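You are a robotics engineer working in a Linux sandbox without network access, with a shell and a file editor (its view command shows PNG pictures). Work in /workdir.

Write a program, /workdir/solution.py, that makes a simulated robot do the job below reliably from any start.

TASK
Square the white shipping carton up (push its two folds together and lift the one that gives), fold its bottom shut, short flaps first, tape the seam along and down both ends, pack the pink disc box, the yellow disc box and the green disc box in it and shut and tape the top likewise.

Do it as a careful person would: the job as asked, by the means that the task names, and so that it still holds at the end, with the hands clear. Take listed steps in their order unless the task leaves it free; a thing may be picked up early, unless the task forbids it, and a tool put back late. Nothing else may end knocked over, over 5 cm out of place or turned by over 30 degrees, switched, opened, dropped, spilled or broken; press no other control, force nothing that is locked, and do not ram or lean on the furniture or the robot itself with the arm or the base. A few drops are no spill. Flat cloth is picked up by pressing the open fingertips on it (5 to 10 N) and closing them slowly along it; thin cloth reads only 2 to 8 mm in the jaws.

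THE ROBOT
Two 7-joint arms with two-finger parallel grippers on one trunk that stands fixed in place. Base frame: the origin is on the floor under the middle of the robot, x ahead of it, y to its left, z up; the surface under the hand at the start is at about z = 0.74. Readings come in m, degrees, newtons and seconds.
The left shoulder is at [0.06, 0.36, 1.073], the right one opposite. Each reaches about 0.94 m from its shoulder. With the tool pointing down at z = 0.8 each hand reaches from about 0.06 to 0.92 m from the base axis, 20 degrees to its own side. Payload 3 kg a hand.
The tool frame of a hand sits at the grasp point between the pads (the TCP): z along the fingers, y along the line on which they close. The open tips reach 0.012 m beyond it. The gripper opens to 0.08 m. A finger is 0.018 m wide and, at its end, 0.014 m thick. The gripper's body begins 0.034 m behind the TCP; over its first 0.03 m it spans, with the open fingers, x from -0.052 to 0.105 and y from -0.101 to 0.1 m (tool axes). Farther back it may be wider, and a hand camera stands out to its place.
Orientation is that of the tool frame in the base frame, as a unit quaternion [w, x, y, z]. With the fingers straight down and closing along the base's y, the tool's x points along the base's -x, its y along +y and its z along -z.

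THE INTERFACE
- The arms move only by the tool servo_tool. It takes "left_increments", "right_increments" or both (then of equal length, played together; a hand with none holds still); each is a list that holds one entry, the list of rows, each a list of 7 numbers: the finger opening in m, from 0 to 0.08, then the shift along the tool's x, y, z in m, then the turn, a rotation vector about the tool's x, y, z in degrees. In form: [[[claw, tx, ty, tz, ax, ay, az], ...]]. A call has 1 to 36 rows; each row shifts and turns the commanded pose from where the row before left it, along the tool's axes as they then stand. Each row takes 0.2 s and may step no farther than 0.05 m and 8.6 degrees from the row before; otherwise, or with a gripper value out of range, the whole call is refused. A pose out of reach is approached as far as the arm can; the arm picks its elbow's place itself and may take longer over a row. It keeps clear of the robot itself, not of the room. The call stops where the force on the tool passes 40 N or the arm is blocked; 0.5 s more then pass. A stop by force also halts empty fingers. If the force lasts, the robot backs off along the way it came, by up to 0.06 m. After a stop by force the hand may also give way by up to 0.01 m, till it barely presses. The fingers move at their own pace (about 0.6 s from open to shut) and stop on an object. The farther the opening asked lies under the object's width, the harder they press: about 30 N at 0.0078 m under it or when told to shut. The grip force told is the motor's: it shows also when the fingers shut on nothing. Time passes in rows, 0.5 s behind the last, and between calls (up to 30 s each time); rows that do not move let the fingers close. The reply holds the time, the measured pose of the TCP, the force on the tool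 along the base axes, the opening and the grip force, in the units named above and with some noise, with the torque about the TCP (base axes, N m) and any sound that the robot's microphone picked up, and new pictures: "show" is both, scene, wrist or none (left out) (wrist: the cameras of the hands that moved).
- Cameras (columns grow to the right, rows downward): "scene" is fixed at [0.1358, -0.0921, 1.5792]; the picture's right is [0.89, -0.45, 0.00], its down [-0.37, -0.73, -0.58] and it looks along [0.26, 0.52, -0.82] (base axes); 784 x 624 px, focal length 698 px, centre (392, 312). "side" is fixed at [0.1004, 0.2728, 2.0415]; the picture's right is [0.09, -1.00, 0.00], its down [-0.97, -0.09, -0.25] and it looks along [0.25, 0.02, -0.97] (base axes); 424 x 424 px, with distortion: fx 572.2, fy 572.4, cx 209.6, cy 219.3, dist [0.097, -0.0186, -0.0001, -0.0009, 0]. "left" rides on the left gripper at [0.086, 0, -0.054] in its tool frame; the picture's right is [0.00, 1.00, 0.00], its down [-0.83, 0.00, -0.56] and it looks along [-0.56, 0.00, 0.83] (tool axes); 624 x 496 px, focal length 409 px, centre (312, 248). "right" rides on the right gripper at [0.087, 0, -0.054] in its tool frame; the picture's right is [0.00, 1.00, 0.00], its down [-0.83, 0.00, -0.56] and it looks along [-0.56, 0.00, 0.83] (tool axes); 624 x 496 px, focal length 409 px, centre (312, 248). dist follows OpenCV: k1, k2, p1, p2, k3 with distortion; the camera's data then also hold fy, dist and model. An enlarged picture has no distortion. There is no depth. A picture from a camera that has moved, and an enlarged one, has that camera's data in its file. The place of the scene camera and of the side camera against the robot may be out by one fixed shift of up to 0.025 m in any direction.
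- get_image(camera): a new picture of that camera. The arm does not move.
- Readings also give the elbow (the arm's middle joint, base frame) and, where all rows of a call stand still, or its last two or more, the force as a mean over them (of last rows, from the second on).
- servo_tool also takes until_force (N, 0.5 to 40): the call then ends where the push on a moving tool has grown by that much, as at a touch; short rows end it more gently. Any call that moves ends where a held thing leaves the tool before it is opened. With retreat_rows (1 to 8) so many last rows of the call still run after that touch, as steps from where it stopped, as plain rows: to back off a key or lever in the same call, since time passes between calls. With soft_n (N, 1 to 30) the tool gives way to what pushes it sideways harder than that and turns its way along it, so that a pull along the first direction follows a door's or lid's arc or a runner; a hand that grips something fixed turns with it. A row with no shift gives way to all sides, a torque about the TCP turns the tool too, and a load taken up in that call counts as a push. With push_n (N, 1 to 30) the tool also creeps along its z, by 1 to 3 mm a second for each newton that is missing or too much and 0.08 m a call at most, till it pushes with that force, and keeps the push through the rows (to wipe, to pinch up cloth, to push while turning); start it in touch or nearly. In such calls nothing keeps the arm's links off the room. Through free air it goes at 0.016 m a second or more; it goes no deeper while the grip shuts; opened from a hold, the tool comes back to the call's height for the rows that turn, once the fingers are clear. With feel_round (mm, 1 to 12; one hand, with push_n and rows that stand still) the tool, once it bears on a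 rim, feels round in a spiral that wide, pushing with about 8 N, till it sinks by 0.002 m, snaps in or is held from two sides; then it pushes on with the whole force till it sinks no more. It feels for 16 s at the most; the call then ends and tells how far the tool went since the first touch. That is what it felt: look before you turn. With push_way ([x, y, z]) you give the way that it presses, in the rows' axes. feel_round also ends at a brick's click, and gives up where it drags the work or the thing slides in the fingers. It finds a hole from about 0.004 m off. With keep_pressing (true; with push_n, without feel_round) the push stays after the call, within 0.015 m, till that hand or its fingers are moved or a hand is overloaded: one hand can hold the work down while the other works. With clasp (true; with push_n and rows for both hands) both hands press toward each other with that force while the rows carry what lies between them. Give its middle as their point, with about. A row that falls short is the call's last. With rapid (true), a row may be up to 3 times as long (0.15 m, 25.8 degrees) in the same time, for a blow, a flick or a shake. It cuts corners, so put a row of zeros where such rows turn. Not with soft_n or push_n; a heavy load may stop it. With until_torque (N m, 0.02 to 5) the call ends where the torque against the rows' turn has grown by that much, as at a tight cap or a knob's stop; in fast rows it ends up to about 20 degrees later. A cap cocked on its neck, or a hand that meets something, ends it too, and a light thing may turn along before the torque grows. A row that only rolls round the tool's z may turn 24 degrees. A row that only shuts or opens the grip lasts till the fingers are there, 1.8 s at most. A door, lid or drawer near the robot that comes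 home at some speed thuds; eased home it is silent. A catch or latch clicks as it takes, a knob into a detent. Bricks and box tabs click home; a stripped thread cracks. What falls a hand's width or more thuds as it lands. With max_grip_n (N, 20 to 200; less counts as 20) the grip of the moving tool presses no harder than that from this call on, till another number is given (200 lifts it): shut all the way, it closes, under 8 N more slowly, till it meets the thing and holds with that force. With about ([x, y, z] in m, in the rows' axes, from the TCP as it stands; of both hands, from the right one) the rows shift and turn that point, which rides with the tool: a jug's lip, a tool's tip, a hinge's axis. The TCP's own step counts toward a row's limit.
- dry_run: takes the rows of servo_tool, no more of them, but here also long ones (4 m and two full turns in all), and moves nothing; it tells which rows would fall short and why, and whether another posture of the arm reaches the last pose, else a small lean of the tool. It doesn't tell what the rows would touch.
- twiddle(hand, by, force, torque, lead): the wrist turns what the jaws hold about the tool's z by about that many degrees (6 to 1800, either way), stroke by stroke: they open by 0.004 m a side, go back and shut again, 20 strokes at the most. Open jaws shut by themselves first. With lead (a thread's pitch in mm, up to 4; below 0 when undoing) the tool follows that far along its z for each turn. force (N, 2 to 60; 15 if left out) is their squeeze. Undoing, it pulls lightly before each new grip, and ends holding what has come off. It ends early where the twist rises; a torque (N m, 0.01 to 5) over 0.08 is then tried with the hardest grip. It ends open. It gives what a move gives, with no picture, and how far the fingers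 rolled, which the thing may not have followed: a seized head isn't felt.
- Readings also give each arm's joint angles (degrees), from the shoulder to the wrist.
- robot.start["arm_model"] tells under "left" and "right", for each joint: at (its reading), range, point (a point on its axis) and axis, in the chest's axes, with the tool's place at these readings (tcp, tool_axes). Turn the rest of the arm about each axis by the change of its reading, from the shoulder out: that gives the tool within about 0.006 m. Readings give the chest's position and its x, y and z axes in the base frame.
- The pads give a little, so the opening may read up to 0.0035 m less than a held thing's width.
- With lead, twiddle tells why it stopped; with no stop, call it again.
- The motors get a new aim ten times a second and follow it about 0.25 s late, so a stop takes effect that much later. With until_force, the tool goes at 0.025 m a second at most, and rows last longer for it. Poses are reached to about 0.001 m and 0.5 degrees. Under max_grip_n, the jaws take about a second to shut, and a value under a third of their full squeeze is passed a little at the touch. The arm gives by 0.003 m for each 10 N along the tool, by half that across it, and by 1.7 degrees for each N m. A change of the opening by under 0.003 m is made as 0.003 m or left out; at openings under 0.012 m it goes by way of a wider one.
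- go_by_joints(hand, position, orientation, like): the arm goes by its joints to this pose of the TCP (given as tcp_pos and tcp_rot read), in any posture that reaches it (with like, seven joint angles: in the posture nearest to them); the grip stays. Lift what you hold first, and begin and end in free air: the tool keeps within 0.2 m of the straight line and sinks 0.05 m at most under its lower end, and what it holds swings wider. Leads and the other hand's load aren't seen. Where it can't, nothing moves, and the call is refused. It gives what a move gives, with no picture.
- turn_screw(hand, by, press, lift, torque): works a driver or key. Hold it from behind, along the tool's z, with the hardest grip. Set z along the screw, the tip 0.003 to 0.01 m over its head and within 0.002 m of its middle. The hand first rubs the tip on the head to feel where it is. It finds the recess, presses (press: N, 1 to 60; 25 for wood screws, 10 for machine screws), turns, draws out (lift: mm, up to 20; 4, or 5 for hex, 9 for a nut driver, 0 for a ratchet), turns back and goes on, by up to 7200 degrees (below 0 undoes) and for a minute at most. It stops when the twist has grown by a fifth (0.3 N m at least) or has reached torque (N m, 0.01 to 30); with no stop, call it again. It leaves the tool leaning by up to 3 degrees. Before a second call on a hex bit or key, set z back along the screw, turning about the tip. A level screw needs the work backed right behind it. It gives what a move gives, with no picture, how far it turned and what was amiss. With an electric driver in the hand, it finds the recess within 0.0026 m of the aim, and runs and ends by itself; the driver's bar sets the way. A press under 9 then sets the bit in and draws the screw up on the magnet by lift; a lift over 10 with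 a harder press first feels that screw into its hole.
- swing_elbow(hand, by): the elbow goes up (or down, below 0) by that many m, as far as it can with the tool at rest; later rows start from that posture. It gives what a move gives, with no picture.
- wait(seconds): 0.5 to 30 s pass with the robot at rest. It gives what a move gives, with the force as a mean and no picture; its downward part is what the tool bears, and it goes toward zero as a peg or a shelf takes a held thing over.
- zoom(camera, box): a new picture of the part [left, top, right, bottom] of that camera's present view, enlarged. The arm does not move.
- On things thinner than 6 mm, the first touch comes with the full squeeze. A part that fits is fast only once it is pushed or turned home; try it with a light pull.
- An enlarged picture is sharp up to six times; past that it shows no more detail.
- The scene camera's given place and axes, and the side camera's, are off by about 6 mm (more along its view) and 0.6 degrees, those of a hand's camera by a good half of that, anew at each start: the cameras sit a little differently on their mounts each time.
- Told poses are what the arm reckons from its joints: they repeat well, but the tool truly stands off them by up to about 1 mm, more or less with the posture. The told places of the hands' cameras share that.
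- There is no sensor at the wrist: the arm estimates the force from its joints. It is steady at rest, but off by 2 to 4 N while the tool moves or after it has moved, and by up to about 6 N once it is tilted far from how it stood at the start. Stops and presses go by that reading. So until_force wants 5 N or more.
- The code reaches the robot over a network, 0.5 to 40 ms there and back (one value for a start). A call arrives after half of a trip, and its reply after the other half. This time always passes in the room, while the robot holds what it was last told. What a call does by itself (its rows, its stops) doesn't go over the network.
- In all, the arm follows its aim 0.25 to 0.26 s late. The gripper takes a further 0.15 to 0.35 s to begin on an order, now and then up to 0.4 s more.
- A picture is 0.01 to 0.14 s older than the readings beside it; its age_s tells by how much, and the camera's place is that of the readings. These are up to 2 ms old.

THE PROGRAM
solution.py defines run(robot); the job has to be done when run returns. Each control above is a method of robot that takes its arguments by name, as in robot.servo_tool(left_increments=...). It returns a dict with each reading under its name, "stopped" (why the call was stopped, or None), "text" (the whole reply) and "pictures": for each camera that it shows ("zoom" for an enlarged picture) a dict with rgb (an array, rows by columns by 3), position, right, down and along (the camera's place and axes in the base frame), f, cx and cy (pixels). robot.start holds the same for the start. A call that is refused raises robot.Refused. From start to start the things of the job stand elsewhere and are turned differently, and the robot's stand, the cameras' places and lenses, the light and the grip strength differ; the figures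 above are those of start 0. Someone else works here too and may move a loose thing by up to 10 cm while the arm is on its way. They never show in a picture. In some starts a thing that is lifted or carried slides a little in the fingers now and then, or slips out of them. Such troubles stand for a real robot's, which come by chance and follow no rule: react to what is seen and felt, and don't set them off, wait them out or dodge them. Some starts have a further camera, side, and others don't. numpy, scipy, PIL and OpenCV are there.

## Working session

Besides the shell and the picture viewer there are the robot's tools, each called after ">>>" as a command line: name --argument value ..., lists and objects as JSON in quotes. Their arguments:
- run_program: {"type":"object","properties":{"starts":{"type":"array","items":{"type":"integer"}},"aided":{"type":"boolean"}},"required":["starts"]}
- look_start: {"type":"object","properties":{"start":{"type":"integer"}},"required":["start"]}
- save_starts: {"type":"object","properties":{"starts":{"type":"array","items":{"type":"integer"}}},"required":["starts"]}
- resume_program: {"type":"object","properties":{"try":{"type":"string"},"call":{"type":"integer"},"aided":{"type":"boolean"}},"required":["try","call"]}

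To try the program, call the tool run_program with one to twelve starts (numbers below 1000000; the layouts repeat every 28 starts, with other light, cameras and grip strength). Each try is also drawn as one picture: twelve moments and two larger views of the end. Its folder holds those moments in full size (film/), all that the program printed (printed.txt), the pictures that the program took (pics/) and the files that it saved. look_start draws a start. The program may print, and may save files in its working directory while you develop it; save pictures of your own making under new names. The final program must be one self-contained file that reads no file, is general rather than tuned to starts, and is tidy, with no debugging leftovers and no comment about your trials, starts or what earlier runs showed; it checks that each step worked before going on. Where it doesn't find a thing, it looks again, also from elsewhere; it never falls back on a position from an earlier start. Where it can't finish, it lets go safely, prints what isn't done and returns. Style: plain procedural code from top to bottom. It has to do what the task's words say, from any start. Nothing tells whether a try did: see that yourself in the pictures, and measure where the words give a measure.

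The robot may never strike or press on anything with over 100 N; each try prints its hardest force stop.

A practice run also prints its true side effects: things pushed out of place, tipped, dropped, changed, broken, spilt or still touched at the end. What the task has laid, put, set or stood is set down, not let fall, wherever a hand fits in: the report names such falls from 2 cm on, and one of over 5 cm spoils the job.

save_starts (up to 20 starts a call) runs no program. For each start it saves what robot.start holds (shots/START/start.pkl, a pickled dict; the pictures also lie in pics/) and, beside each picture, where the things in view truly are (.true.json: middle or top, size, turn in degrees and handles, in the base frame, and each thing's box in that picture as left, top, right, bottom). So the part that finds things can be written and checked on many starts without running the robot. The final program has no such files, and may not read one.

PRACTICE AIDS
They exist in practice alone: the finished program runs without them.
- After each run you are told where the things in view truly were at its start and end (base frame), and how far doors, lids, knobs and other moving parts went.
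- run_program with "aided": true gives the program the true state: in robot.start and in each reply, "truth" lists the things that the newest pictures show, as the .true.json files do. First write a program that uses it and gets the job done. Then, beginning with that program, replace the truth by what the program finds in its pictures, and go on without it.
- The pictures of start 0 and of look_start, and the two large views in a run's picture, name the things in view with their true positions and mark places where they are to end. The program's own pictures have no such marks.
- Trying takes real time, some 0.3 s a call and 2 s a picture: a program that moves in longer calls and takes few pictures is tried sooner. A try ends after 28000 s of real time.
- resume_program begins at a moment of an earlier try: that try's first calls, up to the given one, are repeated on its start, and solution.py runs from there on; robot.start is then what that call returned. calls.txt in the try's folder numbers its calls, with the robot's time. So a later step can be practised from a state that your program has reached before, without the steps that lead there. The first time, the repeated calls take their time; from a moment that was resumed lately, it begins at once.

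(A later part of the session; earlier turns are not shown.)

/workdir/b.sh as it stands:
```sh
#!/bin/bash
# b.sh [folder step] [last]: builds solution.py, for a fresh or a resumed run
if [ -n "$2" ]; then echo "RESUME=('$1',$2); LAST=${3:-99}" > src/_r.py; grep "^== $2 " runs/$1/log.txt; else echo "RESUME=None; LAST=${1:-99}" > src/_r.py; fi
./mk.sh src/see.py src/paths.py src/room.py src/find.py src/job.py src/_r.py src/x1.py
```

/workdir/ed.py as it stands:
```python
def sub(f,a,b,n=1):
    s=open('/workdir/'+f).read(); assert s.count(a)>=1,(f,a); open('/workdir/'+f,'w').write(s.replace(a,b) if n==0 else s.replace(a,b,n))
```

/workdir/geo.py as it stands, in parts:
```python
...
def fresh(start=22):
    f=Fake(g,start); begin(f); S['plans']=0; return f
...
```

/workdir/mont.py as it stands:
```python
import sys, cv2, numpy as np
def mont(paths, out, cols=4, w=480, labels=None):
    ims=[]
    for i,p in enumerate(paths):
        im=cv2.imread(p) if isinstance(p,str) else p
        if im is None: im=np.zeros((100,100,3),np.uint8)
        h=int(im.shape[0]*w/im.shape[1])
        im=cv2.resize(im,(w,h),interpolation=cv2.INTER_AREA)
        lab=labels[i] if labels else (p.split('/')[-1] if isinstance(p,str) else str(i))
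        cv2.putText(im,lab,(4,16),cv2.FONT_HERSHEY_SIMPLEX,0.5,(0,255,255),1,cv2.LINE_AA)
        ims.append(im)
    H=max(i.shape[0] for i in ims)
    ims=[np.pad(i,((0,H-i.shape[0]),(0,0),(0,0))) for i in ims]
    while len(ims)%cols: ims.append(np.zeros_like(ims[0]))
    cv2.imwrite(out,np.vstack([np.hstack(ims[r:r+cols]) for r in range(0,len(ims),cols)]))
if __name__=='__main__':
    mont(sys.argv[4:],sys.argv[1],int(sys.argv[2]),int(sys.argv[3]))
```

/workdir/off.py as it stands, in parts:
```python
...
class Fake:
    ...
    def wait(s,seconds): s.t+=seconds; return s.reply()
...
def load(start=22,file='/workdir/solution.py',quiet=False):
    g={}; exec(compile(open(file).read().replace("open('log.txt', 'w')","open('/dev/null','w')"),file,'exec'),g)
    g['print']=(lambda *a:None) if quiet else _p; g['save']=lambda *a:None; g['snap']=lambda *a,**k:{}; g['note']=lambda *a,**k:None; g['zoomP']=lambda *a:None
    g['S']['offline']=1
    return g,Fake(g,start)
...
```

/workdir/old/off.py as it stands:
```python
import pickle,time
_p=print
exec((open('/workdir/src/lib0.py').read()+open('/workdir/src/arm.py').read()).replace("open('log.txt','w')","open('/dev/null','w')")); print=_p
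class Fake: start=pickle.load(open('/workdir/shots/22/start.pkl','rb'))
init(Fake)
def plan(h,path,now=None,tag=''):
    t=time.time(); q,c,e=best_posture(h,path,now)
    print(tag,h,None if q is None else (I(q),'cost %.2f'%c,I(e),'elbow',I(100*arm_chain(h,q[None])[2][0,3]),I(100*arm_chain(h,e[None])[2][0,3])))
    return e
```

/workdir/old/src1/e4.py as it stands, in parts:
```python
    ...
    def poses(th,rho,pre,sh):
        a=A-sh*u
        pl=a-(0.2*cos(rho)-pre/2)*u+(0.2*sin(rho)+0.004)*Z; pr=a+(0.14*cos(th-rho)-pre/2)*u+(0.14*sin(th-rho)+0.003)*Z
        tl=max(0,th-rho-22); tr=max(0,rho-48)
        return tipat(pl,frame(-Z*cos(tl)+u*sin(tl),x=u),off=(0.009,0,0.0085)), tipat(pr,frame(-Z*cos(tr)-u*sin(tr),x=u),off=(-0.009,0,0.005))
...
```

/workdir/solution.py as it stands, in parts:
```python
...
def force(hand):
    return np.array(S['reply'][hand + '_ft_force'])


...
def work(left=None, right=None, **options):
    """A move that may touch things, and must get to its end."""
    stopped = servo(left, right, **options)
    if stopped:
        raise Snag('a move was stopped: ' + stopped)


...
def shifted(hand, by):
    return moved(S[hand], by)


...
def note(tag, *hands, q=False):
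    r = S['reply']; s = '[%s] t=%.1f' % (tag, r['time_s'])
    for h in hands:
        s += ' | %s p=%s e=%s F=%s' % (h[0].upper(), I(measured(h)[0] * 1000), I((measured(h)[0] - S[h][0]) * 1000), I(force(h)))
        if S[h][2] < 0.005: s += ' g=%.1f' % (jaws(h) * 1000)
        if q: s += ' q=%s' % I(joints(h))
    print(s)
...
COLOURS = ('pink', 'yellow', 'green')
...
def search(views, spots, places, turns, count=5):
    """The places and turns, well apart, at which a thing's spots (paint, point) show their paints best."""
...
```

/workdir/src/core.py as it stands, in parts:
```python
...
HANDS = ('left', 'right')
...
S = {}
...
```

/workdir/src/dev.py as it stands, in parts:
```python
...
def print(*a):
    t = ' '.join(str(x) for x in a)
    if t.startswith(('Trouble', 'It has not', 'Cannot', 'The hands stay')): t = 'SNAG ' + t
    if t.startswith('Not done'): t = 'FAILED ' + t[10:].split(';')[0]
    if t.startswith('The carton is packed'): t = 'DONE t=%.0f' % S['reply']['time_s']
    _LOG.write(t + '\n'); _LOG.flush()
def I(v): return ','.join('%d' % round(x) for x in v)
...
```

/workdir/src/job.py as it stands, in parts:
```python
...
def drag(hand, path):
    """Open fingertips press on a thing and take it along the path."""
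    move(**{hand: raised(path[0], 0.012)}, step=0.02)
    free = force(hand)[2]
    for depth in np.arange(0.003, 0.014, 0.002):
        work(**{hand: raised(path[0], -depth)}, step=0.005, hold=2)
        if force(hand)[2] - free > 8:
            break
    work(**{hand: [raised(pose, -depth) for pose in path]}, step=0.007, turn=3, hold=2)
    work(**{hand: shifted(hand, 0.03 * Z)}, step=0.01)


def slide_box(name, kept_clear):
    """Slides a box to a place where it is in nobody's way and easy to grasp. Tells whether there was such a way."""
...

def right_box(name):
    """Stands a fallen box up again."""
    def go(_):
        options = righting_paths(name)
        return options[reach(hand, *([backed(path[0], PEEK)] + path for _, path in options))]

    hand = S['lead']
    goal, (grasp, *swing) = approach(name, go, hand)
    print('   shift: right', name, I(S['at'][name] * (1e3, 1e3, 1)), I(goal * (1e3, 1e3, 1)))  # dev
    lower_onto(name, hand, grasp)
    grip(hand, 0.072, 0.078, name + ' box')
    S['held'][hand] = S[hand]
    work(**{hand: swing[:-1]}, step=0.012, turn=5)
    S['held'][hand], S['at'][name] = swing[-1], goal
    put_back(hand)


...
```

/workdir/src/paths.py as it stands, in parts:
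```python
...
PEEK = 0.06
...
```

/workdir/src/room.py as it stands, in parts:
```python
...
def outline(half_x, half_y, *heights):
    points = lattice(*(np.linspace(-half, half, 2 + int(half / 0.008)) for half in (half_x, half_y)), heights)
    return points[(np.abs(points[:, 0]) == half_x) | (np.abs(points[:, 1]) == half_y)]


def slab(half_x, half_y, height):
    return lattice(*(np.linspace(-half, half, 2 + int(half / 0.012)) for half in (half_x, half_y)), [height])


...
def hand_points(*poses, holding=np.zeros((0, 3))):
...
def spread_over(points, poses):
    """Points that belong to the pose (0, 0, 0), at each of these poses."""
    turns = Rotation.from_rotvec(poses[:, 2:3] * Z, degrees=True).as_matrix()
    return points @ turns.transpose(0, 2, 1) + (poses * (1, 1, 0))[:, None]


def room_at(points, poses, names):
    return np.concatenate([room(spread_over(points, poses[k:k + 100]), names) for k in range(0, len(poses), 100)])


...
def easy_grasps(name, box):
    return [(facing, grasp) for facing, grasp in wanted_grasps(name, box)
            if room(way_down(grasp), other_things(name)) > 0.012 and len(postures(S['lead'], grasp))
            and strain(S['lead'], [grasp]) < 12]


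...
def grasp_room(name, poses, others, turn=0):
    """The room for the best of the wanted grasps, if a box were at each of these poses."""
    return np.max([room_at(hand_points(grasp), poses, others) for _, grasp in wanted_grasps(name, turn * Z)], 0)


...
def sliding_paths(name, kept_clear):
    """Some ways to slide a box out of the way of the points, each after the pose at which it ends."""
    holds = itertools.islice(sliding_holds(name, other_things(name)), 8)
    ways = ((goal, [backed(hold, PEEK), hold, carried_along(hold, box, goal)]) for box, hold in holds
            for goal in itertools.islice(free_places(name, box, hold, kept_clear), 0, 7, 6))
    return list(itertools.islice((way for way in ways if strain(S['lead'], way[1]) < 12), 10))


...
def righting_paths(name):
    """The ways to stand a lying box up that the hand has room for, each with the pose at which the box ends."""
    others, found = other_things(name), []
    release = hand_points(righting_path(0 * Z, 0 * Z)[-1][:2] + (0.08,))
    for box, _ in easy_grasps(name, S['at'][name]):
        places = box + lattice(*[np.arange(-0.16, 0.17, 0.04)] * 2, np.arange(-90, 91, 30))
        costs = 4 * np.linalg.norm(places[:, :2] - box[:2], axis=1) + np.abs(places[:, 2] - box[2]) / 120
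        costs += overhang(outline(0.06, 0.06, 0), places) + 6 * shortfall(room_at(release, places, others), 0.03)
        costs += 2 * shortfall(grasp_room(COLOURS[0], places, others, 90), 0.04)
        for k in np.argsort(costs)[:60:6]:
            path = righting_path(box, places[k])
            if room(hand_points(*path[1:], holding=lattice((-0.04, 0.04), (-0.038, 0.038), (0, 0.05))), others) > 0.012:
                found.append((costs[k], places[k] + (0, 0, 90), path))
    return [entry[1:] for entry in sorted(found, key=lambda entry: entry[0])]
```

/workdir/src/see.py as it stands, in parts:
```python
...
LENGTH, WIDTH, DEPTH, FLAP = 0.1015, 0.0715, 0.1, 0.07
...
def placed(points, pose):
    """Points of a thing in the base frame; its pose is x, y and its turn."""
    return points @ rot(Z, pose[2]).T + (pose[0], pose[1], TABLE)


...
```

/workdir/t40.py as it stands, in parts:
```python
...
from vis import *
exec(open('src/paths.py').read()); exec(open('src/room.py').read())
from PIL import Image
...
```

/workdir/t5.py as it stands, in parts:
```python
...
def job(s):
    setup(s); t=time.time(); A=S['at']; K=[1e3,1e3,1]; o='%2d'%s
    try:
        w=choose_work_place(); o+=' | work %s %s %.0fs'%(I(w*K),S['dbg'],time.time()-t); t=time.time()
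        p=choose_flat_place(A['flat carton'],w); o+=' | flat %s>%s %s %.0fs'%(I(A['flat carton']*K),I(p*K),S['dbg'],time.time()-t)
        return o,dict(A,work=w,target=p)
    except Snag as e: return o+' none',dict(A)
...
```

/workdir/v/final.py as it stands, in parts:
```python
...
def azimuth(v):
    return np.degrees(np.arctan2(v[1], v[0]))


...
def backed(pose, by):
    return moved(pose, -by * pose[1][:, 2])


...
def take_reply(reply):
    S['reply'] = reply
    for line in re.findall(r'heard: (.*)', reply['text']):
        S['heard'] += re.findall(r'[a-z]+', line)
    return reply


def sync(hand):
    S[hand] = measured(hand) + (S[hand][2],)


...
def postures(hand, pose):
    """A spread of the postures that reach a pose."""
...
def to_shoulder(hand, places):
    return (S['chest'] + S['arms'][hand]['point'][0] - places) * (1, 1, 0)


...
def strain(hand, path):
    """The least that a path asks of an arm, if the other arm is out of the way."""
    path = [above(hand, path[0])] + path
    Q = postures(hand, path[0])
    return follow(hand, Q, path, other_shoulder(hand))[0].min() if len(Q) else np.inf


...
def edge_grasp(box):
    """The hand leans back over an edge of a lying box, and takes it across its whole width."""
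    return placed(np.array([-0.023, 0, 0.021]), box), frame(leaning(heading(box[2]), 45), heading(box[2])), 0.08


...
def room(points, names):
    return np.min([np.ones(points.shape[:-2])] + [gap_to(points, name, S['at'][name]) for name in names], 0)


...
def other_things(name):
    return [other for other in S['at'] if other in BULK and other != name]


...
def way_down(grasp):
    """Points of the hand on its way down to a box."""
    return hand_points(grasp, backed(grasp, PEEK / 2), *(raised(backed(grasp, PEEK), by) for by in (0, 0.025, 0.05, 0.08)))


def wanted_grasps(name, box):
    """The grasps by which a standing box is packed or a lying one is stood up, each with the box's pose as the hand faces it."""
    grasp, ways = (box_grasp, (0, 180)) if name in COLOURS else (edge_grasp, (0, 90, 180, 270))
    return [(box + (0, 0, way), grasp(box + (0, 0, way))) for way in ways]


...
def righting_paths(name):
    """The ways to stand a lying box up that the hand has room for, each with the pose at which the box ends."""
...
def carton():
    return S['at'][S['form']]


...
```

```bash
cd /workdir && cat off.py; cat > t50.py <<'EOF'
import sys; sys.argv=sys.argv[:1]
from t5 import *
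import geo; G=geo.g; geo.print=print
f=fresh(139%28); S['offline']=1
S.update(pickle.load(open('runs/123_start139/state13.pkl','rb')))
pics,T,K=pickle.load(open('runs/123_start139/g53.pkl','rb')); S.update(K); S['at'].pop('green',None); S['at']['fallen green']=np.array([.45,.339,71.])
print(S['at'], S['wall'])
f.q['left']=np.array([4,-49,0,156,1,79,4.]); f.q['right']=np.array([-8,-58,22,131,27,96,-44.])
take_reply(f.wait(seconds=1)); [sync(h) for h in HANDS]
name='fallen green'
for facing,g_ in wanted_grasps(name,S['at'][name]):
    print(I(facing*(1e3,1e3,1)), 'room %.3f'%room(way_down(g_),other_things(name)), len(postures('left',g_)), 'strain %.1f'%strain('left',[g_]))
opts=righting_paths(name)
for goal,path in opts: print(I(goal*(1e3,1e3,1)), 'strain %.1f'%strain('left',[backed(path[0],PEEK)]+path))
EOF
python3 t50.py
```

```text
"""Kinematic stand-in: python3 off.py [start] runs solution.py without physics."""
import pickle,time,sys,numpy as np
from scipy.spatial.transform import Rotation
_p=print
class Refused(Exception): pass
class Fake:
    Refused=Refused
    def __init__(s,g,start):
        s.g=g; s.start=pickle.load(open('/workdir/shots/%d/start.pkl'%start,'rb')); s.t=0; s.n=0; s.offline=True
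        s.q={h:np.array(s.start[h+'_joint angles'],float) for h in g['HANDS']}; s.w={h:0.08 for h in s.q}; s.cmd={}; s.watch=None
    def pose(s,h):
        p,R=s.g['arm_chain'](h,s.q[h][None])[:2]; return p[0],Rotation.from_matrix(R[0]).as_matrix()
    def reply(s,text=''):
        s.n+=1; r=dict(stopped=None,text=text,time_s=s.t,pictures={})
        for h in s.q:
            p,R=s.pose(h); x,y,z,w=Rotation.from_matrix(R).as_quat()
            r.update({h+'_tcp_pos':p.tolist(),h+'_tcp_rot':[w,x,y,z],h+'_ft_force':[0,0,0],h+'_torque':[0,0,0],h+'_gripper_width':s.w[h],h+'_joint angles':s.q[h].tolist(),h+'_finger_force':0})
        return r
    def servo_tool(s,left_increments=None,right_increments=None,**k):
        inc={h:v[0] for h,v in (('left',left_increments),('right',right_increments)) if v}
        for i in range(len(next(iter(inc.values())))):
            for h in inc:
                r=inc[h][i]; assert np.linalg.norm(r[1:4])<=0.05 and np.linalg.norm(r[4:])<=8.6 and 0<=r[0]<=0.08,r
                p,R=s.cmd.get(h) or s.g['S'].get('cmd0',{}).get(h) or (np.array(s.start[h+'_tcp_pos']),Rotation.from_quat(np.roll(s.start[h+'_tcp_rot'],-1)).as_matrix())
                p=p+R@r[1:4]; R=R@Rotation.from_rotvec(r[4:],degrees=True).as_matrix(); s.cmd[h]=(p,R); s.w[h]=r[0]
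                s.q[h]=s.g['arm_solve'](h,s.q[h][None],p,R,4)[0][0]
            s.t+=0.2
            if s.watch: s.watch(s)
        s.t+=0.5
        return s.reply()
    def go_by_joints(s,hand,position,orientation,like):
        s.q[hand]=np.array(like); s.cmd[hand]=s.pose(hand); s.t+=4; return s.reply()
    def swing_elbow(s,hand,by): return s.reply()
    def wait(s,seconds): s.t+=seconds; return s.reply()
    def get_image(s,camera):
        r=s.reply(); r['pictures']={camera:s.start['pictures'][camera]}; return r
    def zoom(s,camera,box):
        r=s.reply(); r['pictures']={'zoom':s.start['pictures'][camera]}; return r
def load(start=22,file='/workdir/solution.py',quiet=False):
    g={}; exec(compile(open(file).read().replace("open('log.txt', 'w')","open('/dev/null','w')"),file,'exec'),g)
    g['print']=(lambda *a:None) if quiet else _p; g['save']=lambda *a:None; g['snap']=lambda *a,**k:{}; g['note']=lambda *a,**k:None; g['zoomP']=lambda *a:None
    g['S']['offline']=1
    return g,Fake(g,start)
if __name__=='__main__':
    g,f=load(int(sys.argv[1]) if len(sys.argv)>1 else 22); t=time.time(); g['run'](f); print('ok: %d calls, %.0f s, cpu %.1f'%(f.n,f.t,time.time()-t))
{'wall': array([ 0.27225894,  0.58742942, -0.16042157]), 'tape gun': array([ 0.55534591, -0.17922153,  1.94811026]), 'leaflet': array([ 0.69149297,  0.24287959, -3.22657504]), 'standing carton': array([  0.49332444,   0.11213892,   0.91793544,  -3.10877139,
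         2.34605939,   0.41460914, -60.48453019, -57.73050295]), 'fallen green': array([ 0.45 ,  0.339, 71.   ])} (array([0.00279988, 0.99999608, 0.        ]), np.float64(0.6001894067625066))
450,339,71 room -0.028 40 strain 6.3
450,339,161 room -0.016 26 strain 6.3
450,339,251 room -0.035 37 strain 6.4
450,339,341 room 0.038 33 strain 9.9
450,419,431 strain 157.8
490,379,461 strain 157.8
450,419,401 strain 157.8
530,379,461 strain 157.8
530,419,461 strain 157.8
410,459,401 strain 157.8
450,339,491 strain 157.8
570,379,491 strain 157.8
370,459,461 strain 157.8
530,419,371 strain 157.8
```

```bash
cd /workdir && python3 - <<'EOF'
from ed import sub
sub('src/room.py', """            and strain(S['lead'], [grasp]) < 12]""", """            and strain(S['lead'], [backed(grasp, PEEK), grasp]) < 12]""")
sub('src/room.py', """others) > 0.012:
                found.append((costs[k], places[k] + (0, 0, 90), path))""", """others) > 0.012 \\
                    and strain(S['lead'], [backed(path[0], PEEK)] + path) < 12:
                found.append((costs[k], places[k] + (0, 0, 90), path))""")
EOF
cat >> t50.py <<'EOF'
import time; t=time.time()
for box in ([.45,.339,71.],[.427,.329,162.]):
  S['at'][name]=np.array(box)
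  print(box, len(righting_paths(name)))
  for goal,(peek,hold,there) in sliding_paths(name, placed(slab(LENGTH, WIDTH, 0.04), carton())):
    S['at'][name]=goal; n=len(righting_paths(name)); S['at'][name]=np.array(box)
    print(I(goal*(1e3,1e3,1)), 'hold az %d lean %d'%(azimuth(hold[1][:,0]), np.degrees(np.arccos(-hold[1][2,2]))), 'room %.3f'%room(way_down(hold),other_things(name)), 'righting', n)
print(time.time()-t)
EOF
python3 t50.py | tail -24; awk '$2>755 && $2<770' runs/123_start139/calls.txt; grep -n "BOX\b\|LYING_BOX" src/see.py | head
```

```text
450,339,341 room 0.038 33 strain 9.9
[0.45, 0.339, 71.0] 0
490,359,71 hold az 71 lean 0 room 0.038 righting 1
450,359,71 hold az 71 lean 0 room 0.038 righting 0
490,359,71 hold az 101 lean 0 room 0.039 righting 1
510,359,71 hold az 101 lean 0 room 0.039 righting 1
490,359,71 hold az 131 lean 0 room 0.013 righting 1
510,359,71 hold az 131 lean 0 room 0.013 righting 1
490,359,71 hold az -139 lean 25 room 0.019 righting 1
450,359,71 hold az -139 lean 25 room 0.019 righting 0
490,359,71 hold az -49 lean 25 room 0.019 righting 1
490,339,56 hold az -49 lean 25 room 0.019 righting 0
[0.427, 0.329, 162.0] 0
427,329,162 hold az 71 lean 0 room 0.028 righting 0
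427,329,147 hold az 71 lean 0 room 0.028 righting 0
427,309,147 hold az 101 lean 0 room 0.029 righting 0
427,309,162 hold az 101 lean 0 room 0.029 righting 0
427,309,147 hold az 132 lean 0 room 0.017 righting 0
407,329,162 hold az 132 lean 0 room 0.017 righting 0
427,329,162 hold az -138 lean 24 room 0.011 righting 0
407,349,162 hold az -138 lean 24 room 0.011 righting 0
427,369,177 hold az -48 lean 25 room 0.010 righting 4
447,349,162 hold az -48 lean 25 room 0.010 righting 0
39.97741365432739
329 756.9 s servo_tool
330 756.9 s get_image
331 757.0 s get_image
332 759.7 s servo_tool
333 761.8 s servo_tool
334 761.9 s get_image
335 762.6 s servo_tool
336 766.1 s servo_tool
337 766.1 s get_image
78:BOX, LYING_BOX = np.array([0.038, 0.016, 0.038]), np.array([0.038, 0.038, 0.016])
83:BOXES = {form + colour: half for colour in COLOURS for form, half in (('', BOX), ('fallen ', LYING_BOX))}
```

```bash
cd /workdir && ls runs/122_start144/pics/*.png | tail -22 | tr '\n' ' '; python3 mont.py v/a.png 4 380 $(ls runs/122_start144/pics/*.png | tail -20 | head -12)
```

```text
runs/122_start144/pics/313_left.png runs/122_start144/pics/328_left.png runs/122_start144/pics/329_right.png runs/122_start144/pics/332_left.png runs/122_start144/pics/335_left.png runs/122_start144/pics/338_left.png runs/122_start144/pics/341_left.png runs/122_start144/pics/353_left.png runs/122_start144/pics/354_right.png runs/122_start144/pics/357_left.png runs/122_start144/pics/360_left.png runs/122_start144/pics/363_left.png runs/122_start144/pics/366_left.png runs/122_start144/pics/378_left.png runs/122_start144/pics/379_right.png runs/122_start144/pics/382_left.png runs/122_start144/pics/385_left.png runs/122_start144/pics/388_left.png runs/122_start144/pics/392_left.png runs/122_start144/pics/404_left.png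 runs/122_start144/pics/405_right.png runs/122_start144/pics/408_left.png 
```

View /workdir/v/a.png

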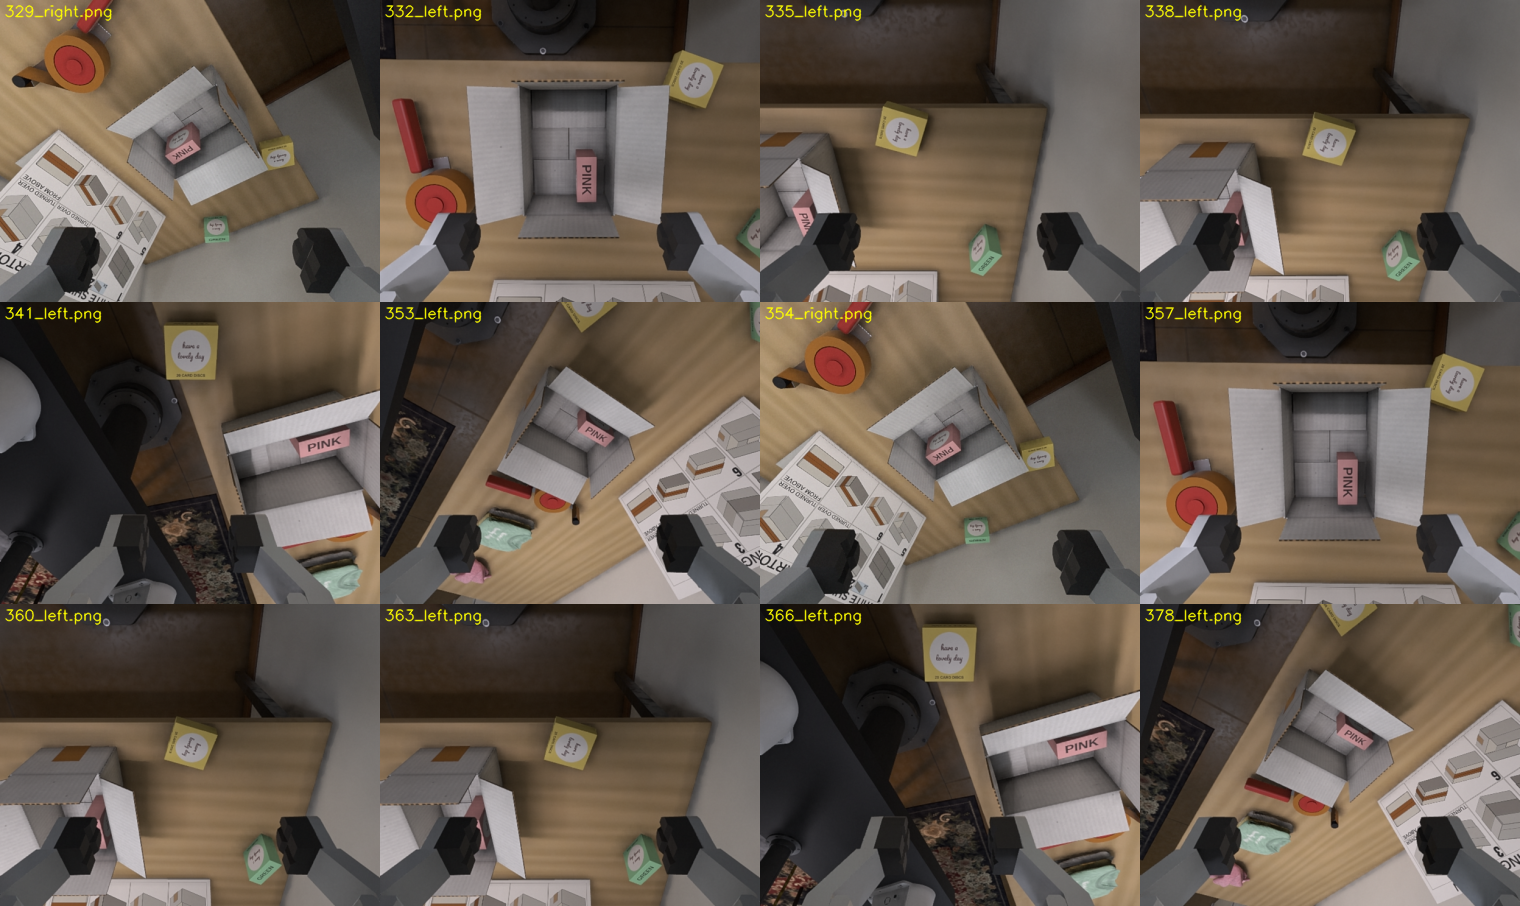

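```bash
cd /workdir && sed -n '329,362p' runs/122_start144/calls.txt | tr '\n' ';'; for n in 335 338 341 360 363 366 385 388 392; do python3 -c "
import json;d=json.load(open('runs/122_start144/pics/${n}_left.json'));import numpy as np
print($n,np.round(d['position'],3),np.round(d['right'],2),np.round(d['along'],2))"; done; cat src/see.py | sed -n 60,175p
```

```text
329 796.7 s servo_tool;330 797.8 s servo_tool;331 799.3 s servo_tool;332 800.4 s servo_tool;333 801.9 s wait;334 803.7 s servo_tool;335 805.4 s servo_tool;336 809.7 s servo_tool;337 810.4 s servo_tool;338 812.8 s servo_tool;339 814.8 s servo_tool;340 814.8 s get_image;341 814.8 s get_image;342 817.6 s servo_tool;343 819.9 s servo_tool;344 819.9 s get_image;345 821.5 s servo_tool;346 823.6 s servo_tool;347 823.6 s get_image;348 825.0 s servo_tool;349 825.7 s servo_tool;350 825.7 s get_image;351 846.8 s go_by_joints;352 848.2 s servo_tool;353 848.2 s get_image;354 851.0 s servo_tool;355 852.1 s servo_tool;356 853.6 s servo_tool;357 855.2 s servo_tool;358 856.8 s wait;359 858.5 s servo_tool;360 860.2 s servo_tool;361 864.5 s servo_tool;362 865.3 s servo_tool;335 [0.226 0.414 1.16 ] [-0.  1. -0.] [ 0.47  0.   -0.88]
338 [0.205 0.328 1.16 ] [-0.  1.  0.] [ 0.47  0.01 -0.88]
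341 [0.429 0.41  1.149] [ 0.95 -0.3  -0.01] [-0.17 -0.54 -0.83]
360 [0.204 0.328 1.16 ] [-0.  1. -0.] [ 0.48 -0.   -0.88]
363 [0.205 0.328 1.16 ] [-0.  1.  0.] [ 0.47  0.   -0.88]
366 [0.429 0.411 1.149] [ 0.95 -0.3   0.  ] [-0.17 -0.54 -0.83]
385 [0.205 0.328 1.16 ] [-0.  1.  0.] [ 0.47  0.   -0.88]
388 [0.207 0.328 1.161] [-0.    1.    0.01] [ 0.47  0.01 -0.88]
392 [0.43  0.411 1.149] [ 0.95 -0.3  -0.  ] [-0.17 -0.53 -0.83]
    wood = cv2.morphologyEx(np.uint8(wood), cv2.MORPH_OPEN, np.ones((9, 9)))
    patches = cv2.connectedComponents(cv2.dilate(wood, np.ones((15, 15))))[1] * wood
    cells = cells[np.bincount(patches.ravel())[patches] * wood > 900]
    if len(cells) < 2000:
        return None
    found = []
    for yaw in np.arange(-60, 60.1, 0.5):
        ahead, left = cells @ heading(yaw), cells @ heading(yaw + 90)
        near, far_left = np.percentile(ahead, 0.3), np.percentile(left, 99.7)
        snug = np.exp((near - ahead) / 0.03).sum() + np.exp((left - far_left) / 0.03).sum()
        corner = near * heading(yaw) + far_left * heading(yaw + 90)
        found.append((snug * (near > 0 and far_left > S['left'][0] @ heading(yaw + 90)), *corner[:2], yaw))
    return np.array(max(found)[1:])


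# ---------------------------------------------------------------- shapes: painted flat faces, in a thing's own axes

LENGTH, WIDTH, DEPTH, FLAP = 0.1015, 0.0715, 0.1, 0.07
BOX, LYING_BOX = np.array([0.038, 0.016, 0.038]), np.array([0.038, 0.038, 0.016])
HUB, MIRROR = np.array([0.0375, 0.0095, 0.0525]), np.array([1, -1, 1])
PLATE = np.array([(0.143, -0.047, 0), (0.138, -0.056, 0), (-0.043, -0.031, 0), (-0.039, 0.023, 0), (0.064, 0.023, 0)])
ON_EDGE = {'tape gun on its roller': 0.0456 * heading(83), 'tape gun on its roll': 0.049 * heading(-68)}
COLOURS = ('pink', 'yellow', 'green')
BOXES = {form + colour: half for colour in COLOURS for form, half in (('', BOX), ('fallen ', LYING_BOX))}


def panel(paint, middle, a, b):
    return paint, middle + np.array([a + b, b - a, -a - b, a - b])


def block(paint, middle, half):
    x, y, z = np.diag(half)
    return [panel(paint, middle + c, a, b) for c, a, b in ((z, x, y), (x, y, z), (-x, y, z), (y, x, z), (-y, x, z))]


def disc(paint, middle, radius):
    return paint, middle + radius * np.array([heading(a) for a in range(0, 360, 20)])


def box_shape(name):
    return lambda: block(name.split()[-1], BOXES[name][2] * Z, BOXES[name])


def gun_shape():
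    """The handle, the tape roll and its hub. The gun's x points from the handle to the roller."""
    return block('red', np.array([-0.087, -0.018, 0.0285]), (0.065, 0.0095, 0.016)) + [
        disc('orange', HUB, 0.0545), disc('red', HUB + 0.001 * Z, 0.037)]


def fallen_gun_shape():
    """The gun on its other face, with its grey side plate on top."""
    return block('red', np.array([-0.097, 0.018, 0.021]), (0.055, 0.0095, 0.016)) + [
        ('white', PLATE * MIRROR + 0.058 * Z), disc('orange', HUB * MIRROR, 0.0545), disc('red', HUB * MIRROR + 0.001 * Z, 0.037)]


def on_edge(points, name, tilt=90):
    """Points of the gun as it is tilted up from its plate, to stand on the end of its handle and on its roller or its roll."""
    foot = -ON_EDGE[name]
    return foot + (points - foot) @ rot(np.cross(Z, foot), tilt).T


def edgewise_gun_shape(name):
    faces = gun_shape() + [disc('orange', HUB - 0.047 * Z, 0.0545), ('wood', PLATE)]
    return lambda: [(paint, on_edge(corners, name)) for paint, corners in faces]


def leaflet_shape():
    up = 0.1485 * (cos(63) * X + sin(63) * Z)
    return [panel('white', up, up, 0.21 * Y)]


def table_shape():
    """The table's top, from its near corner at the wall."""
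    return [panel('wood', np.array([0.75, -0.75, 0]), 0.75 * X, 0.75 * Y)]


def flat_shape():
    """The flat carton's upper layer: the short wall on the left, the long one on the right, and their flaps."""
    return [panel('white', np.array([x, y, z]), deep * X, (half - 0.003 * (x != 0)) * Y)
            for y, z, half in ((0.1003, 0.0086, 0.07), (-0.07, 0.0115, 0.1003))
            for x, deep in ((-0.085, 0.035), (0, 0.05), (0.085, 0.035))]


def carton_shape(lying, shut):
    """The opened carton, standing or lying with its mouth toward -x, its other end shut or not.
    Its pose goes on with its skew and with how far the mouth's flaps are folded in: the short ones, then the long ones."""
    def shape(skew, *angles):
        if lying:
            mouth, long, wide = -X, rot(X, -skew) @ Z, Y
            rim = LENGTH * long[2] * Z + DEPTH / 2 * mouth
        else:
            mouth, long, wide = Z, X, heading(90 - skew)
            rim = (DEPTH + (0.001 if shut else FLAP)) * Z
        faces = [panel('white', rim - DEPTH * mouth, LENGTH * long, WIDTH * wide)] * shut
        walls = [(k * LENGTH * long, WIDTH * wide, 0.0035) for k in (1, -1)]
        walls += [(k * WIDTH * wide, LENGTH * long, 0) for k in (1, -1)]
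        for (out, side, drop), angle in zip(walls, angles):
            inward, narrow = -unit(out - unit(side) * (out @ unit(side))), side - 0.0042 * unit(side)
            flap = FLAP / 2 * (cos(angle) * mouth + sin(angle) * inward)
            faces += [panel('white', rim + out - (DEPTH + drop) / 2 * mouth, (DEPTH - drop) / 2 * mouth, side),
                      panel('white', rim + out - drop * mouth + flap, flap, narrow)]
            faces += [panel('white', rim + out - (DEPTH + FLAP / 2) * mouth, FLAP / 2 * mouth, narrow)] * (not shut)
        return faces
    return shape


def placed(points, pose):
    """Points of a thing in the base frame; its pose is x, y and its turn."""
    return points @ rot(Z, pose[2]).T + (pose[0], pose[1], TABLE)


def faces_at(shape, pose):
    return [(paint, placed(corners, pose)) for paint, corners in shape(*pose[3:])]


def hidden(view, points, faces):
```

```bash
cd /workdir && cat > t51.py <<'EOF'
import sys; sys.argv=sys.argv[:1]
from t5 import *
import geo; G=geo.g
f=fresh(139%28); S['offline']=1
S.update(pickle.load(open('runs/123_start139/state13.pkl','rb')))
f.q['left']=np.array([4,-49,0,156,1,79,4.]); f.q['right']=np.array([-8,-58,22,131,27,96,-44.])
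take_reply(f.wait(seconds=1)); [sync(h) for h in HANDS]
S['at']={'wall':S['at']['wall']}
print(S['arms']['left']['range'])
for y in (.2,.34,.45):
 for face in (-60,-30,0,30,60,90,120,180,270):
  o='y %.2f face %3d:'%(y,face)
  for x in (.36,.4,.44,.48,.52,.56,.6,.66):
    g_=edge_grasp(np.array([x,y,face])); d=np.linalg.norm(to_shoulder('left',backed(g_,.25)[0]))
    o+=' %3d/%4.1f'%(d*1e3,min(99,strain('left',[backed(g_,PEEK),g_])))
  print(o)
EOF
python3 t51.py; awk '$1>=340 && $1<=345' runs/122_start144/calls.txt; grep "^== 12" runs/123_start144/log.txt
```

```text
[[-164.0, 164.0], [-99.0, 99.0], [-164.0, 164.0], [6.0, 174.0], [-164.0, 164.0], [-33.0, 179.0], [-209.0, 119.0]]
y 0.20 face -60: 200/22.3 240/21.3 280/ 6.3 320/ 6.3 360/ 6.3 400/ 6.3 440/ 6.3 500/ 6.3
y 0.20 face -30: 140/99.0 177/99.0 215/28.6 254/ 8.0 293/ 7.7 332/ 7.0 371/ 6.6 431/ 6.3
y 0.20 face   0: 188/99.0 212/31.2 240/29.0 272/ 6.4 305/ 6.4 340/ 6.4 375/ 6.4 430/ 6.4
y 0.20 face  30: 289/12.0 308/ 6.3 332/ 6.3 358/ 6.3 387/ 6.3 417/ 6.3 449/ 6.3 499/ 6.3
y 0.20 face  60: 388/ 6.3 410/ 6.3 435/ 6.3 461/ 6.3 490/ 6.3 520/ 6.3 551/ 6.3 600/ 6.3
y 0.20 face  90: 468/ 6.3 494/ 6.3 523/ 6.3 552/ 6.3 583/ 6.3 615/ 6.3 648/ 6.3 699/ 6.3
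y 0.20 face 120: 520/ 6.3 551/ 6.3 583/ 6.3 617/ 6.3 651/ 6.3 685/ 6.3 721/ 6.3 774/99.0
y 0.20 face 180: 524/ 6.3 562/ 6.3 601/ 6.3 639/ 6.3 678/ 6.3 717/ 6.3 756/99.0 815/99.0
y 0.20 face 270: 302/ 6.4 342/ 6.3 381/ 6.3 421/ 6.3 461/ 6.3 501/ 6.3 541/ 6.3 601/ 6.3
y 0.34 face -60: 251/42.4 284/21.9 319/21.7 354/21.6 391/21.6 428/21.6 465/21.6 522/21.7
y 0.34 face -30: 149/99.0 185/99.0 221/21.5 259/ 6.3 297/ 6.3 336/ 6.3 375/ 6.3 434/ 6.3
y 0.34 face   0: 102/99.0 141/99.0 181/99.0 221/29.0 260/28.7 300/28.6 340/19.3 400/ 7.0
y 0.34 face  30: 174/99.0 205/99.0 239/21.4 274/ 6.3 310/ 6.3 348/ 6.3 385/ 6.3 443/ 6.3
y 0.34 face  60: 277/11.9 307/ 6.4 340/ 6.3 373/ 6.3 408/ 6.3 444/ 6.3 480/ 6.3 535/ 6.3
y 0.34 face  90: 371/ 6.3 404/ 6.3 438/ 6.3 473/ 6.3 509/ 6.3 546/ 6.3 582/ 6.3 638/ 6.3
y 0.34 face 120: 443/ 6.3 480/ 6.3 517/ 6.3 554/ 6.3 592/ 6.3 630/ 6.3 668/ 6.3 725/ 6.3
y 0.34 face 180: 500/ 6.3 540/ 6.3 580/ 6.3 619/ 6.3 659/ 6.3 699/ 6.3 739/99.0 799/99.0
y 0.34 face 270: 349/25.7 384/25.7 420/26.0 456/26.4 493/26.6 531/27.0 569/26.4 626/26.7
y 0.45 face -60: 330/88.2 356/85.3 384/83.3 414/80.7 445/80.5 478/81.2 512/82.0 565/82.1
y 0.45 face -30: 228/74.6 252/58.5 280/53.8 311/51.7 344/49.3 378/27.9 413/27.7 467/27.7
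y 0.45 face   0: 134/99.0 166/99.0 201/99.0 237/12.1 275/ 7.8 313/ 7.6 351/ 7.6 410/ 7.5
y 0.45 face  30: 127/99.0 167/99.0 207/29.1 247/ 6.9 287/ 6.5 327/ 6.4 367/ 6.3 427/ 6.3
y 0.45 face  60: 216/22.1 253/21.2 292/ 6.3 330/ 6.3 369/ 6.3 408/ 6.3 447/ 6.3 506/ 6.3
y 0.45 face  90: 319/ 6.4 357/ 6.3 395/ 6.3 433/ 6.3 472/ 6.3 511/ 6.3 550/ 6.3 609/ 6.3
y 0.45 face 120: 408/ 6.3 447/ 6.3 486/ 6.3 526/ 6.3 565/ 6.3 605/ 6.3 645/ 6.3 704/ 6.3
y 0.45 face 180: 507/ 6.3 547/ 6.3 586/ 6.3 626/ 6.3 665/ 6.3 705/ 6.3 745/99.0 804/99.0
y 0.45 face 270: 417/99.0 446/99.0 477/99.0 510/99.0 543/99.0 577/99.0 612/99.0 666/99.0
340 814.8 s get_image
341 814.8 s get_image
342 817.6 s servo_tool
343 819.9 s servo_tool
344 819.9 s get_image
345 821.5 s servo_tool
== 12 pack the yellow box t=638 call=256 g=29 cpu=74
```

```bash
cd /workdir && python3 - <<'EOF'
from ed import sub
sub('src/room.py', '''    """The room for the best of the wanted grasps, if a box were at each of these poses."""
    return np.max([room_at(hand_points(grasp), poses, others) for _, grasp in wanted_grasps(name, turn * Z)], 0)
''', '''    """The room for the best of the wanted grasps, if a box were at each of these poses. The wrist needs some from its shoulder."""
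    rooms = []
    for _, grasp in wanted_grasps(name, turn * Z):
        wrists = spread_over(backed(grasp, 0.25)[0][None], poses)[:, 0]
        uncramped = (np.linalg.norm(to_shoulder(S['lead'], wrists), axis=1) - 0.26) / 2
        rooms.append(np.minimum(room_at(hand_points(grasp), poses, others), uncramped))
    return np.max(rooms, 0)
''')
sub('src/job.py', """        if force(hand)[2] - free > 8:
            break
""", """        note('press', hand)  # dev
        if force(hand)[2] - free > 8:
            break
""")
sub('src/job.py', """    work(**{hand: shifted(hand, 0.03 * Z)}, step=0.01)


def slide_box""", """    note('dragged', hand)  # dev
    work(**{hand: shifted(hand, 0.03 * Z)}, step=0.01)


def slide_box""")
EOF
cat > t52.py <<'EOF'
"""Monte Carlo of boxes that fall flat: python3 t52.py seed [layouts]"""
import sys,glob,re; args=[int(a) for a in sys.argv[1:]]; sys.argv=sys.argv[:1]
from t5 import *
import geo; G=geo.g
files={}
for p in sorted(glob.glob('runs/1[012]*_start*/state13.pkl')):
    if os.path.exists(p.replace('13.pkl','11.pkl')): files[int(re.search(r'start(\d+)',p).group(1))%28]=p
def one(a):
    s,seed=a; rng=np.random.default_rng(s+100*seed); k=11+int(rng.integers(3)); colour=COLOURS[k-11]; t0=time.time()
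    S.clear(); S['offline']=1; f=fresh(s); keep={h:S[h] for h in HANDS}; S.update(pickle.load(open(files[s].replace('13.pkl','%d.pkl'%k),'rb'))); S.update(keep); S['plans']=0; A=S['at']; out=[]
    G.update(print=lambda *a:out.append(' '.join(map(str,a)).strip()) if 'shift' in str(a[0]) else None,trace=lambda *h:None,trace_plan=lambda *a:None,look=lambda *h:[0],seen_again=lambda n,*h:A[n],grip=lambda h,*a:G['work'](**{h:S[h][:2]+(0.,)}),find_again=lambda n,c=False:A[n],force=lambda h:Z*f.n*5)
    G.setdefault('right0',G['right_box'])
    def right(name): G['right0'](name); A[colour]=A.pop(name)
    G.update(right_box=right,find_upright_or_fallen=lambda c:c if c in A else 'fallen '+c)
    home=A.pop(colour); name='fallen '+colour
    for _ in range(2000):
        p=np.r_[home[:2]+rng.uniform(0,1)*(carton()[:2]-home[:2])+rng.normal(0,.04,2),rng.uniform(0,90)]
        P0=placed(outline(.038,.038,.01),p)
        if room(P0,other_things(name))>.002 and (placed(0*Z,p)-S['corner'])@S['inward']>.01: break
    A[name]=p; res='ok'
    try: G['park'](*HANDS); G['pack'](colour)
    except Snag as e: res='SNAG '+str(e)[:40]
    return '%2d/%d %s %s cart %s %.0fs | %s'%(s,seed,res,I(p*(1e3,1e3,1)),I(carton()[:3]*(1e3,1e3,1)),time.time()-t0,' ; '.join(re.sub('shift:? |fallen |askew.*|'+colour+' ','',o) for o in out))
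if __name__=='__main__':
    with Pool(2) as Pl:
        for r in Pl.imap(one,[(s,args[0]) for s in (args[1:] or sorted(files))],1): print(r,flush=True)
EOF
./b.sh 123_start144 12; cp solution.py /tmp/sol_resume.py
```

```text
== 12 pack the yellow box t=638 call=256 g=29 cpu=74
```

>>> resume_program --try "122_start144" --call 344 --aided true

```text
start 144: the program ran to its end; ended at 1317 s after 236 calls; force stops 6, the hardest at 40 N; side effects: none; picture: runs/124_start144/film.png
truly, at the start (base frame, m): disc box middle [0.506, 0.516, 0.778], turned 111.0 degrees; white shipping carton inside top [0.62, 0.213, 0.813], turned -165.0 degrees; disc box middle [0.417, 0.399, 0.778], turned -114.0 degrees; disc box middle [0.689, 0.491, 0.778], turned 152.0 degrees; white shipping carton right top flap middle [0.489, 0.047, 0.744], turned to -0.0 degrees (shut 90.0, open 0.0); white shipping carton right wall middle [0.467, 0.126, 0.744], turned to 2.0 degrees (shut 90.0, open 0.0); white shipping carton back top flap middle [0.519, 0.051, 0.75], turned to 0.0 degrees (shut 90.0, open 0.0); white shipping carton back wall middle [0.497, 0.134, 0.75], turned to 178.0 degrees (shut 90.0, open 0.0); white shipping carton right bottom flap middle [0.446, 0.206, 0.744], turned to -0.0 degrees (shut 90.0, open 0.0); white shipping carton back bottom flap middle [0.475, 0.217, 0.75], turned to 0.0 degrees (shut 90.0, open 0.0); red tape gun middle [0.589, -0.136, 0.769], turned 10.0 degrees; white shipping carton front top flap middle [0.654, 0.088, 0.741], turned to 0.0 degrees (shut 90.0, open 0.0); white shipping carton left top flap middle [0.682, 0.099, 0.747], turned to 0.0 degrees (shut 90.0, open 0.0); white shipping carton left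 wall middle [0.661, 0.178, 0.747], turned to 2.0 degrees (shut 90.0, open 0.0); white shipping carton front bottom flap middle [0.61, 0.253, 0.741], turned to 0.0 degrees (shut 90.0, open 0.0)
truly, at the end (base frame, m): white shipping carton middle [0.52, 0.187, 0.791], turned 1.0 degrees; disc box middle [0.568, 0.145, 0.784], turned 1.0 degrees; white shipping carton inside top [0.521, 0.116, 0.747], turned 1.0 degrees; disc box middle [0.469, 0.401, 0.756], turned 158.0 degrees; disc box middle [0.689, 0.491, 0.778], turned 152.0 degrees; white shipping carton front top flap middle [0.519, 0.217, 0.86], turned to -58.3 degrees (shut 90.0, open 0.0); white shipping carton back top flap middle [0.522, 0.014, 0.86], turned to -58.0 degrees (shut 90.0, open 0.0); white shipping carton left top flap middle [0.419, 0.114, 0.873], turned to 0.7 degrees (shut 90.0, open 0.0); white shipping carton right top flap middle [0.622, 0.117, 0.873], turned to 1.1 degrees (shut 90.0, open 0.0); white shipping carton back wall middle [0.522, 0.044, 0.791], turned to 90.2 degrees (shut 90.0, open 0.0)
truly, parts that move: white shipping carton right top flap turns from 90 (shut) to 0 (open) degrees: -0 at the start, -0 to 1.3 on the way, 1.1 at the end; white shipping carton right wall turns from 90 (shut) to 0 (open) degrees: 2 at the start, 2 to 131.5 on the way, 89.8 at the end; white shipping carton back top flap turns from 90 (shut) to 0 (open) degrees: 0 at the start, -106.9 to 2.4 on the way, -58 at the end; white shipping carton back wall turns from 90 (shut) to 0 (open) degrees: 178 at the start, 48.5 to 178 on the way, 90.2 at the end; white shipping carton right bottom flap turns from 90 (shut) to 0 (open) degrees: -0 at the start, -0 to 108.8 on the way, 89.8 at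 the end; white shipping carton back bottom flap turns from 90 (shut) to 0 (open) degrees: 0 at the start, -1.7 to 90.4 on the way, 90 at the end; white shipping carton front top flap turns from 90 (shut) to 0 (open) degrees: 0 at the start, -106.7 to 2.4 on the way, -58.3 at the end; white shipping carton left top flap turns from 90 (shut) to 0 (open) degrees: 0 at the start, 0 to 0.8 on the way, 0.7 at the end
```

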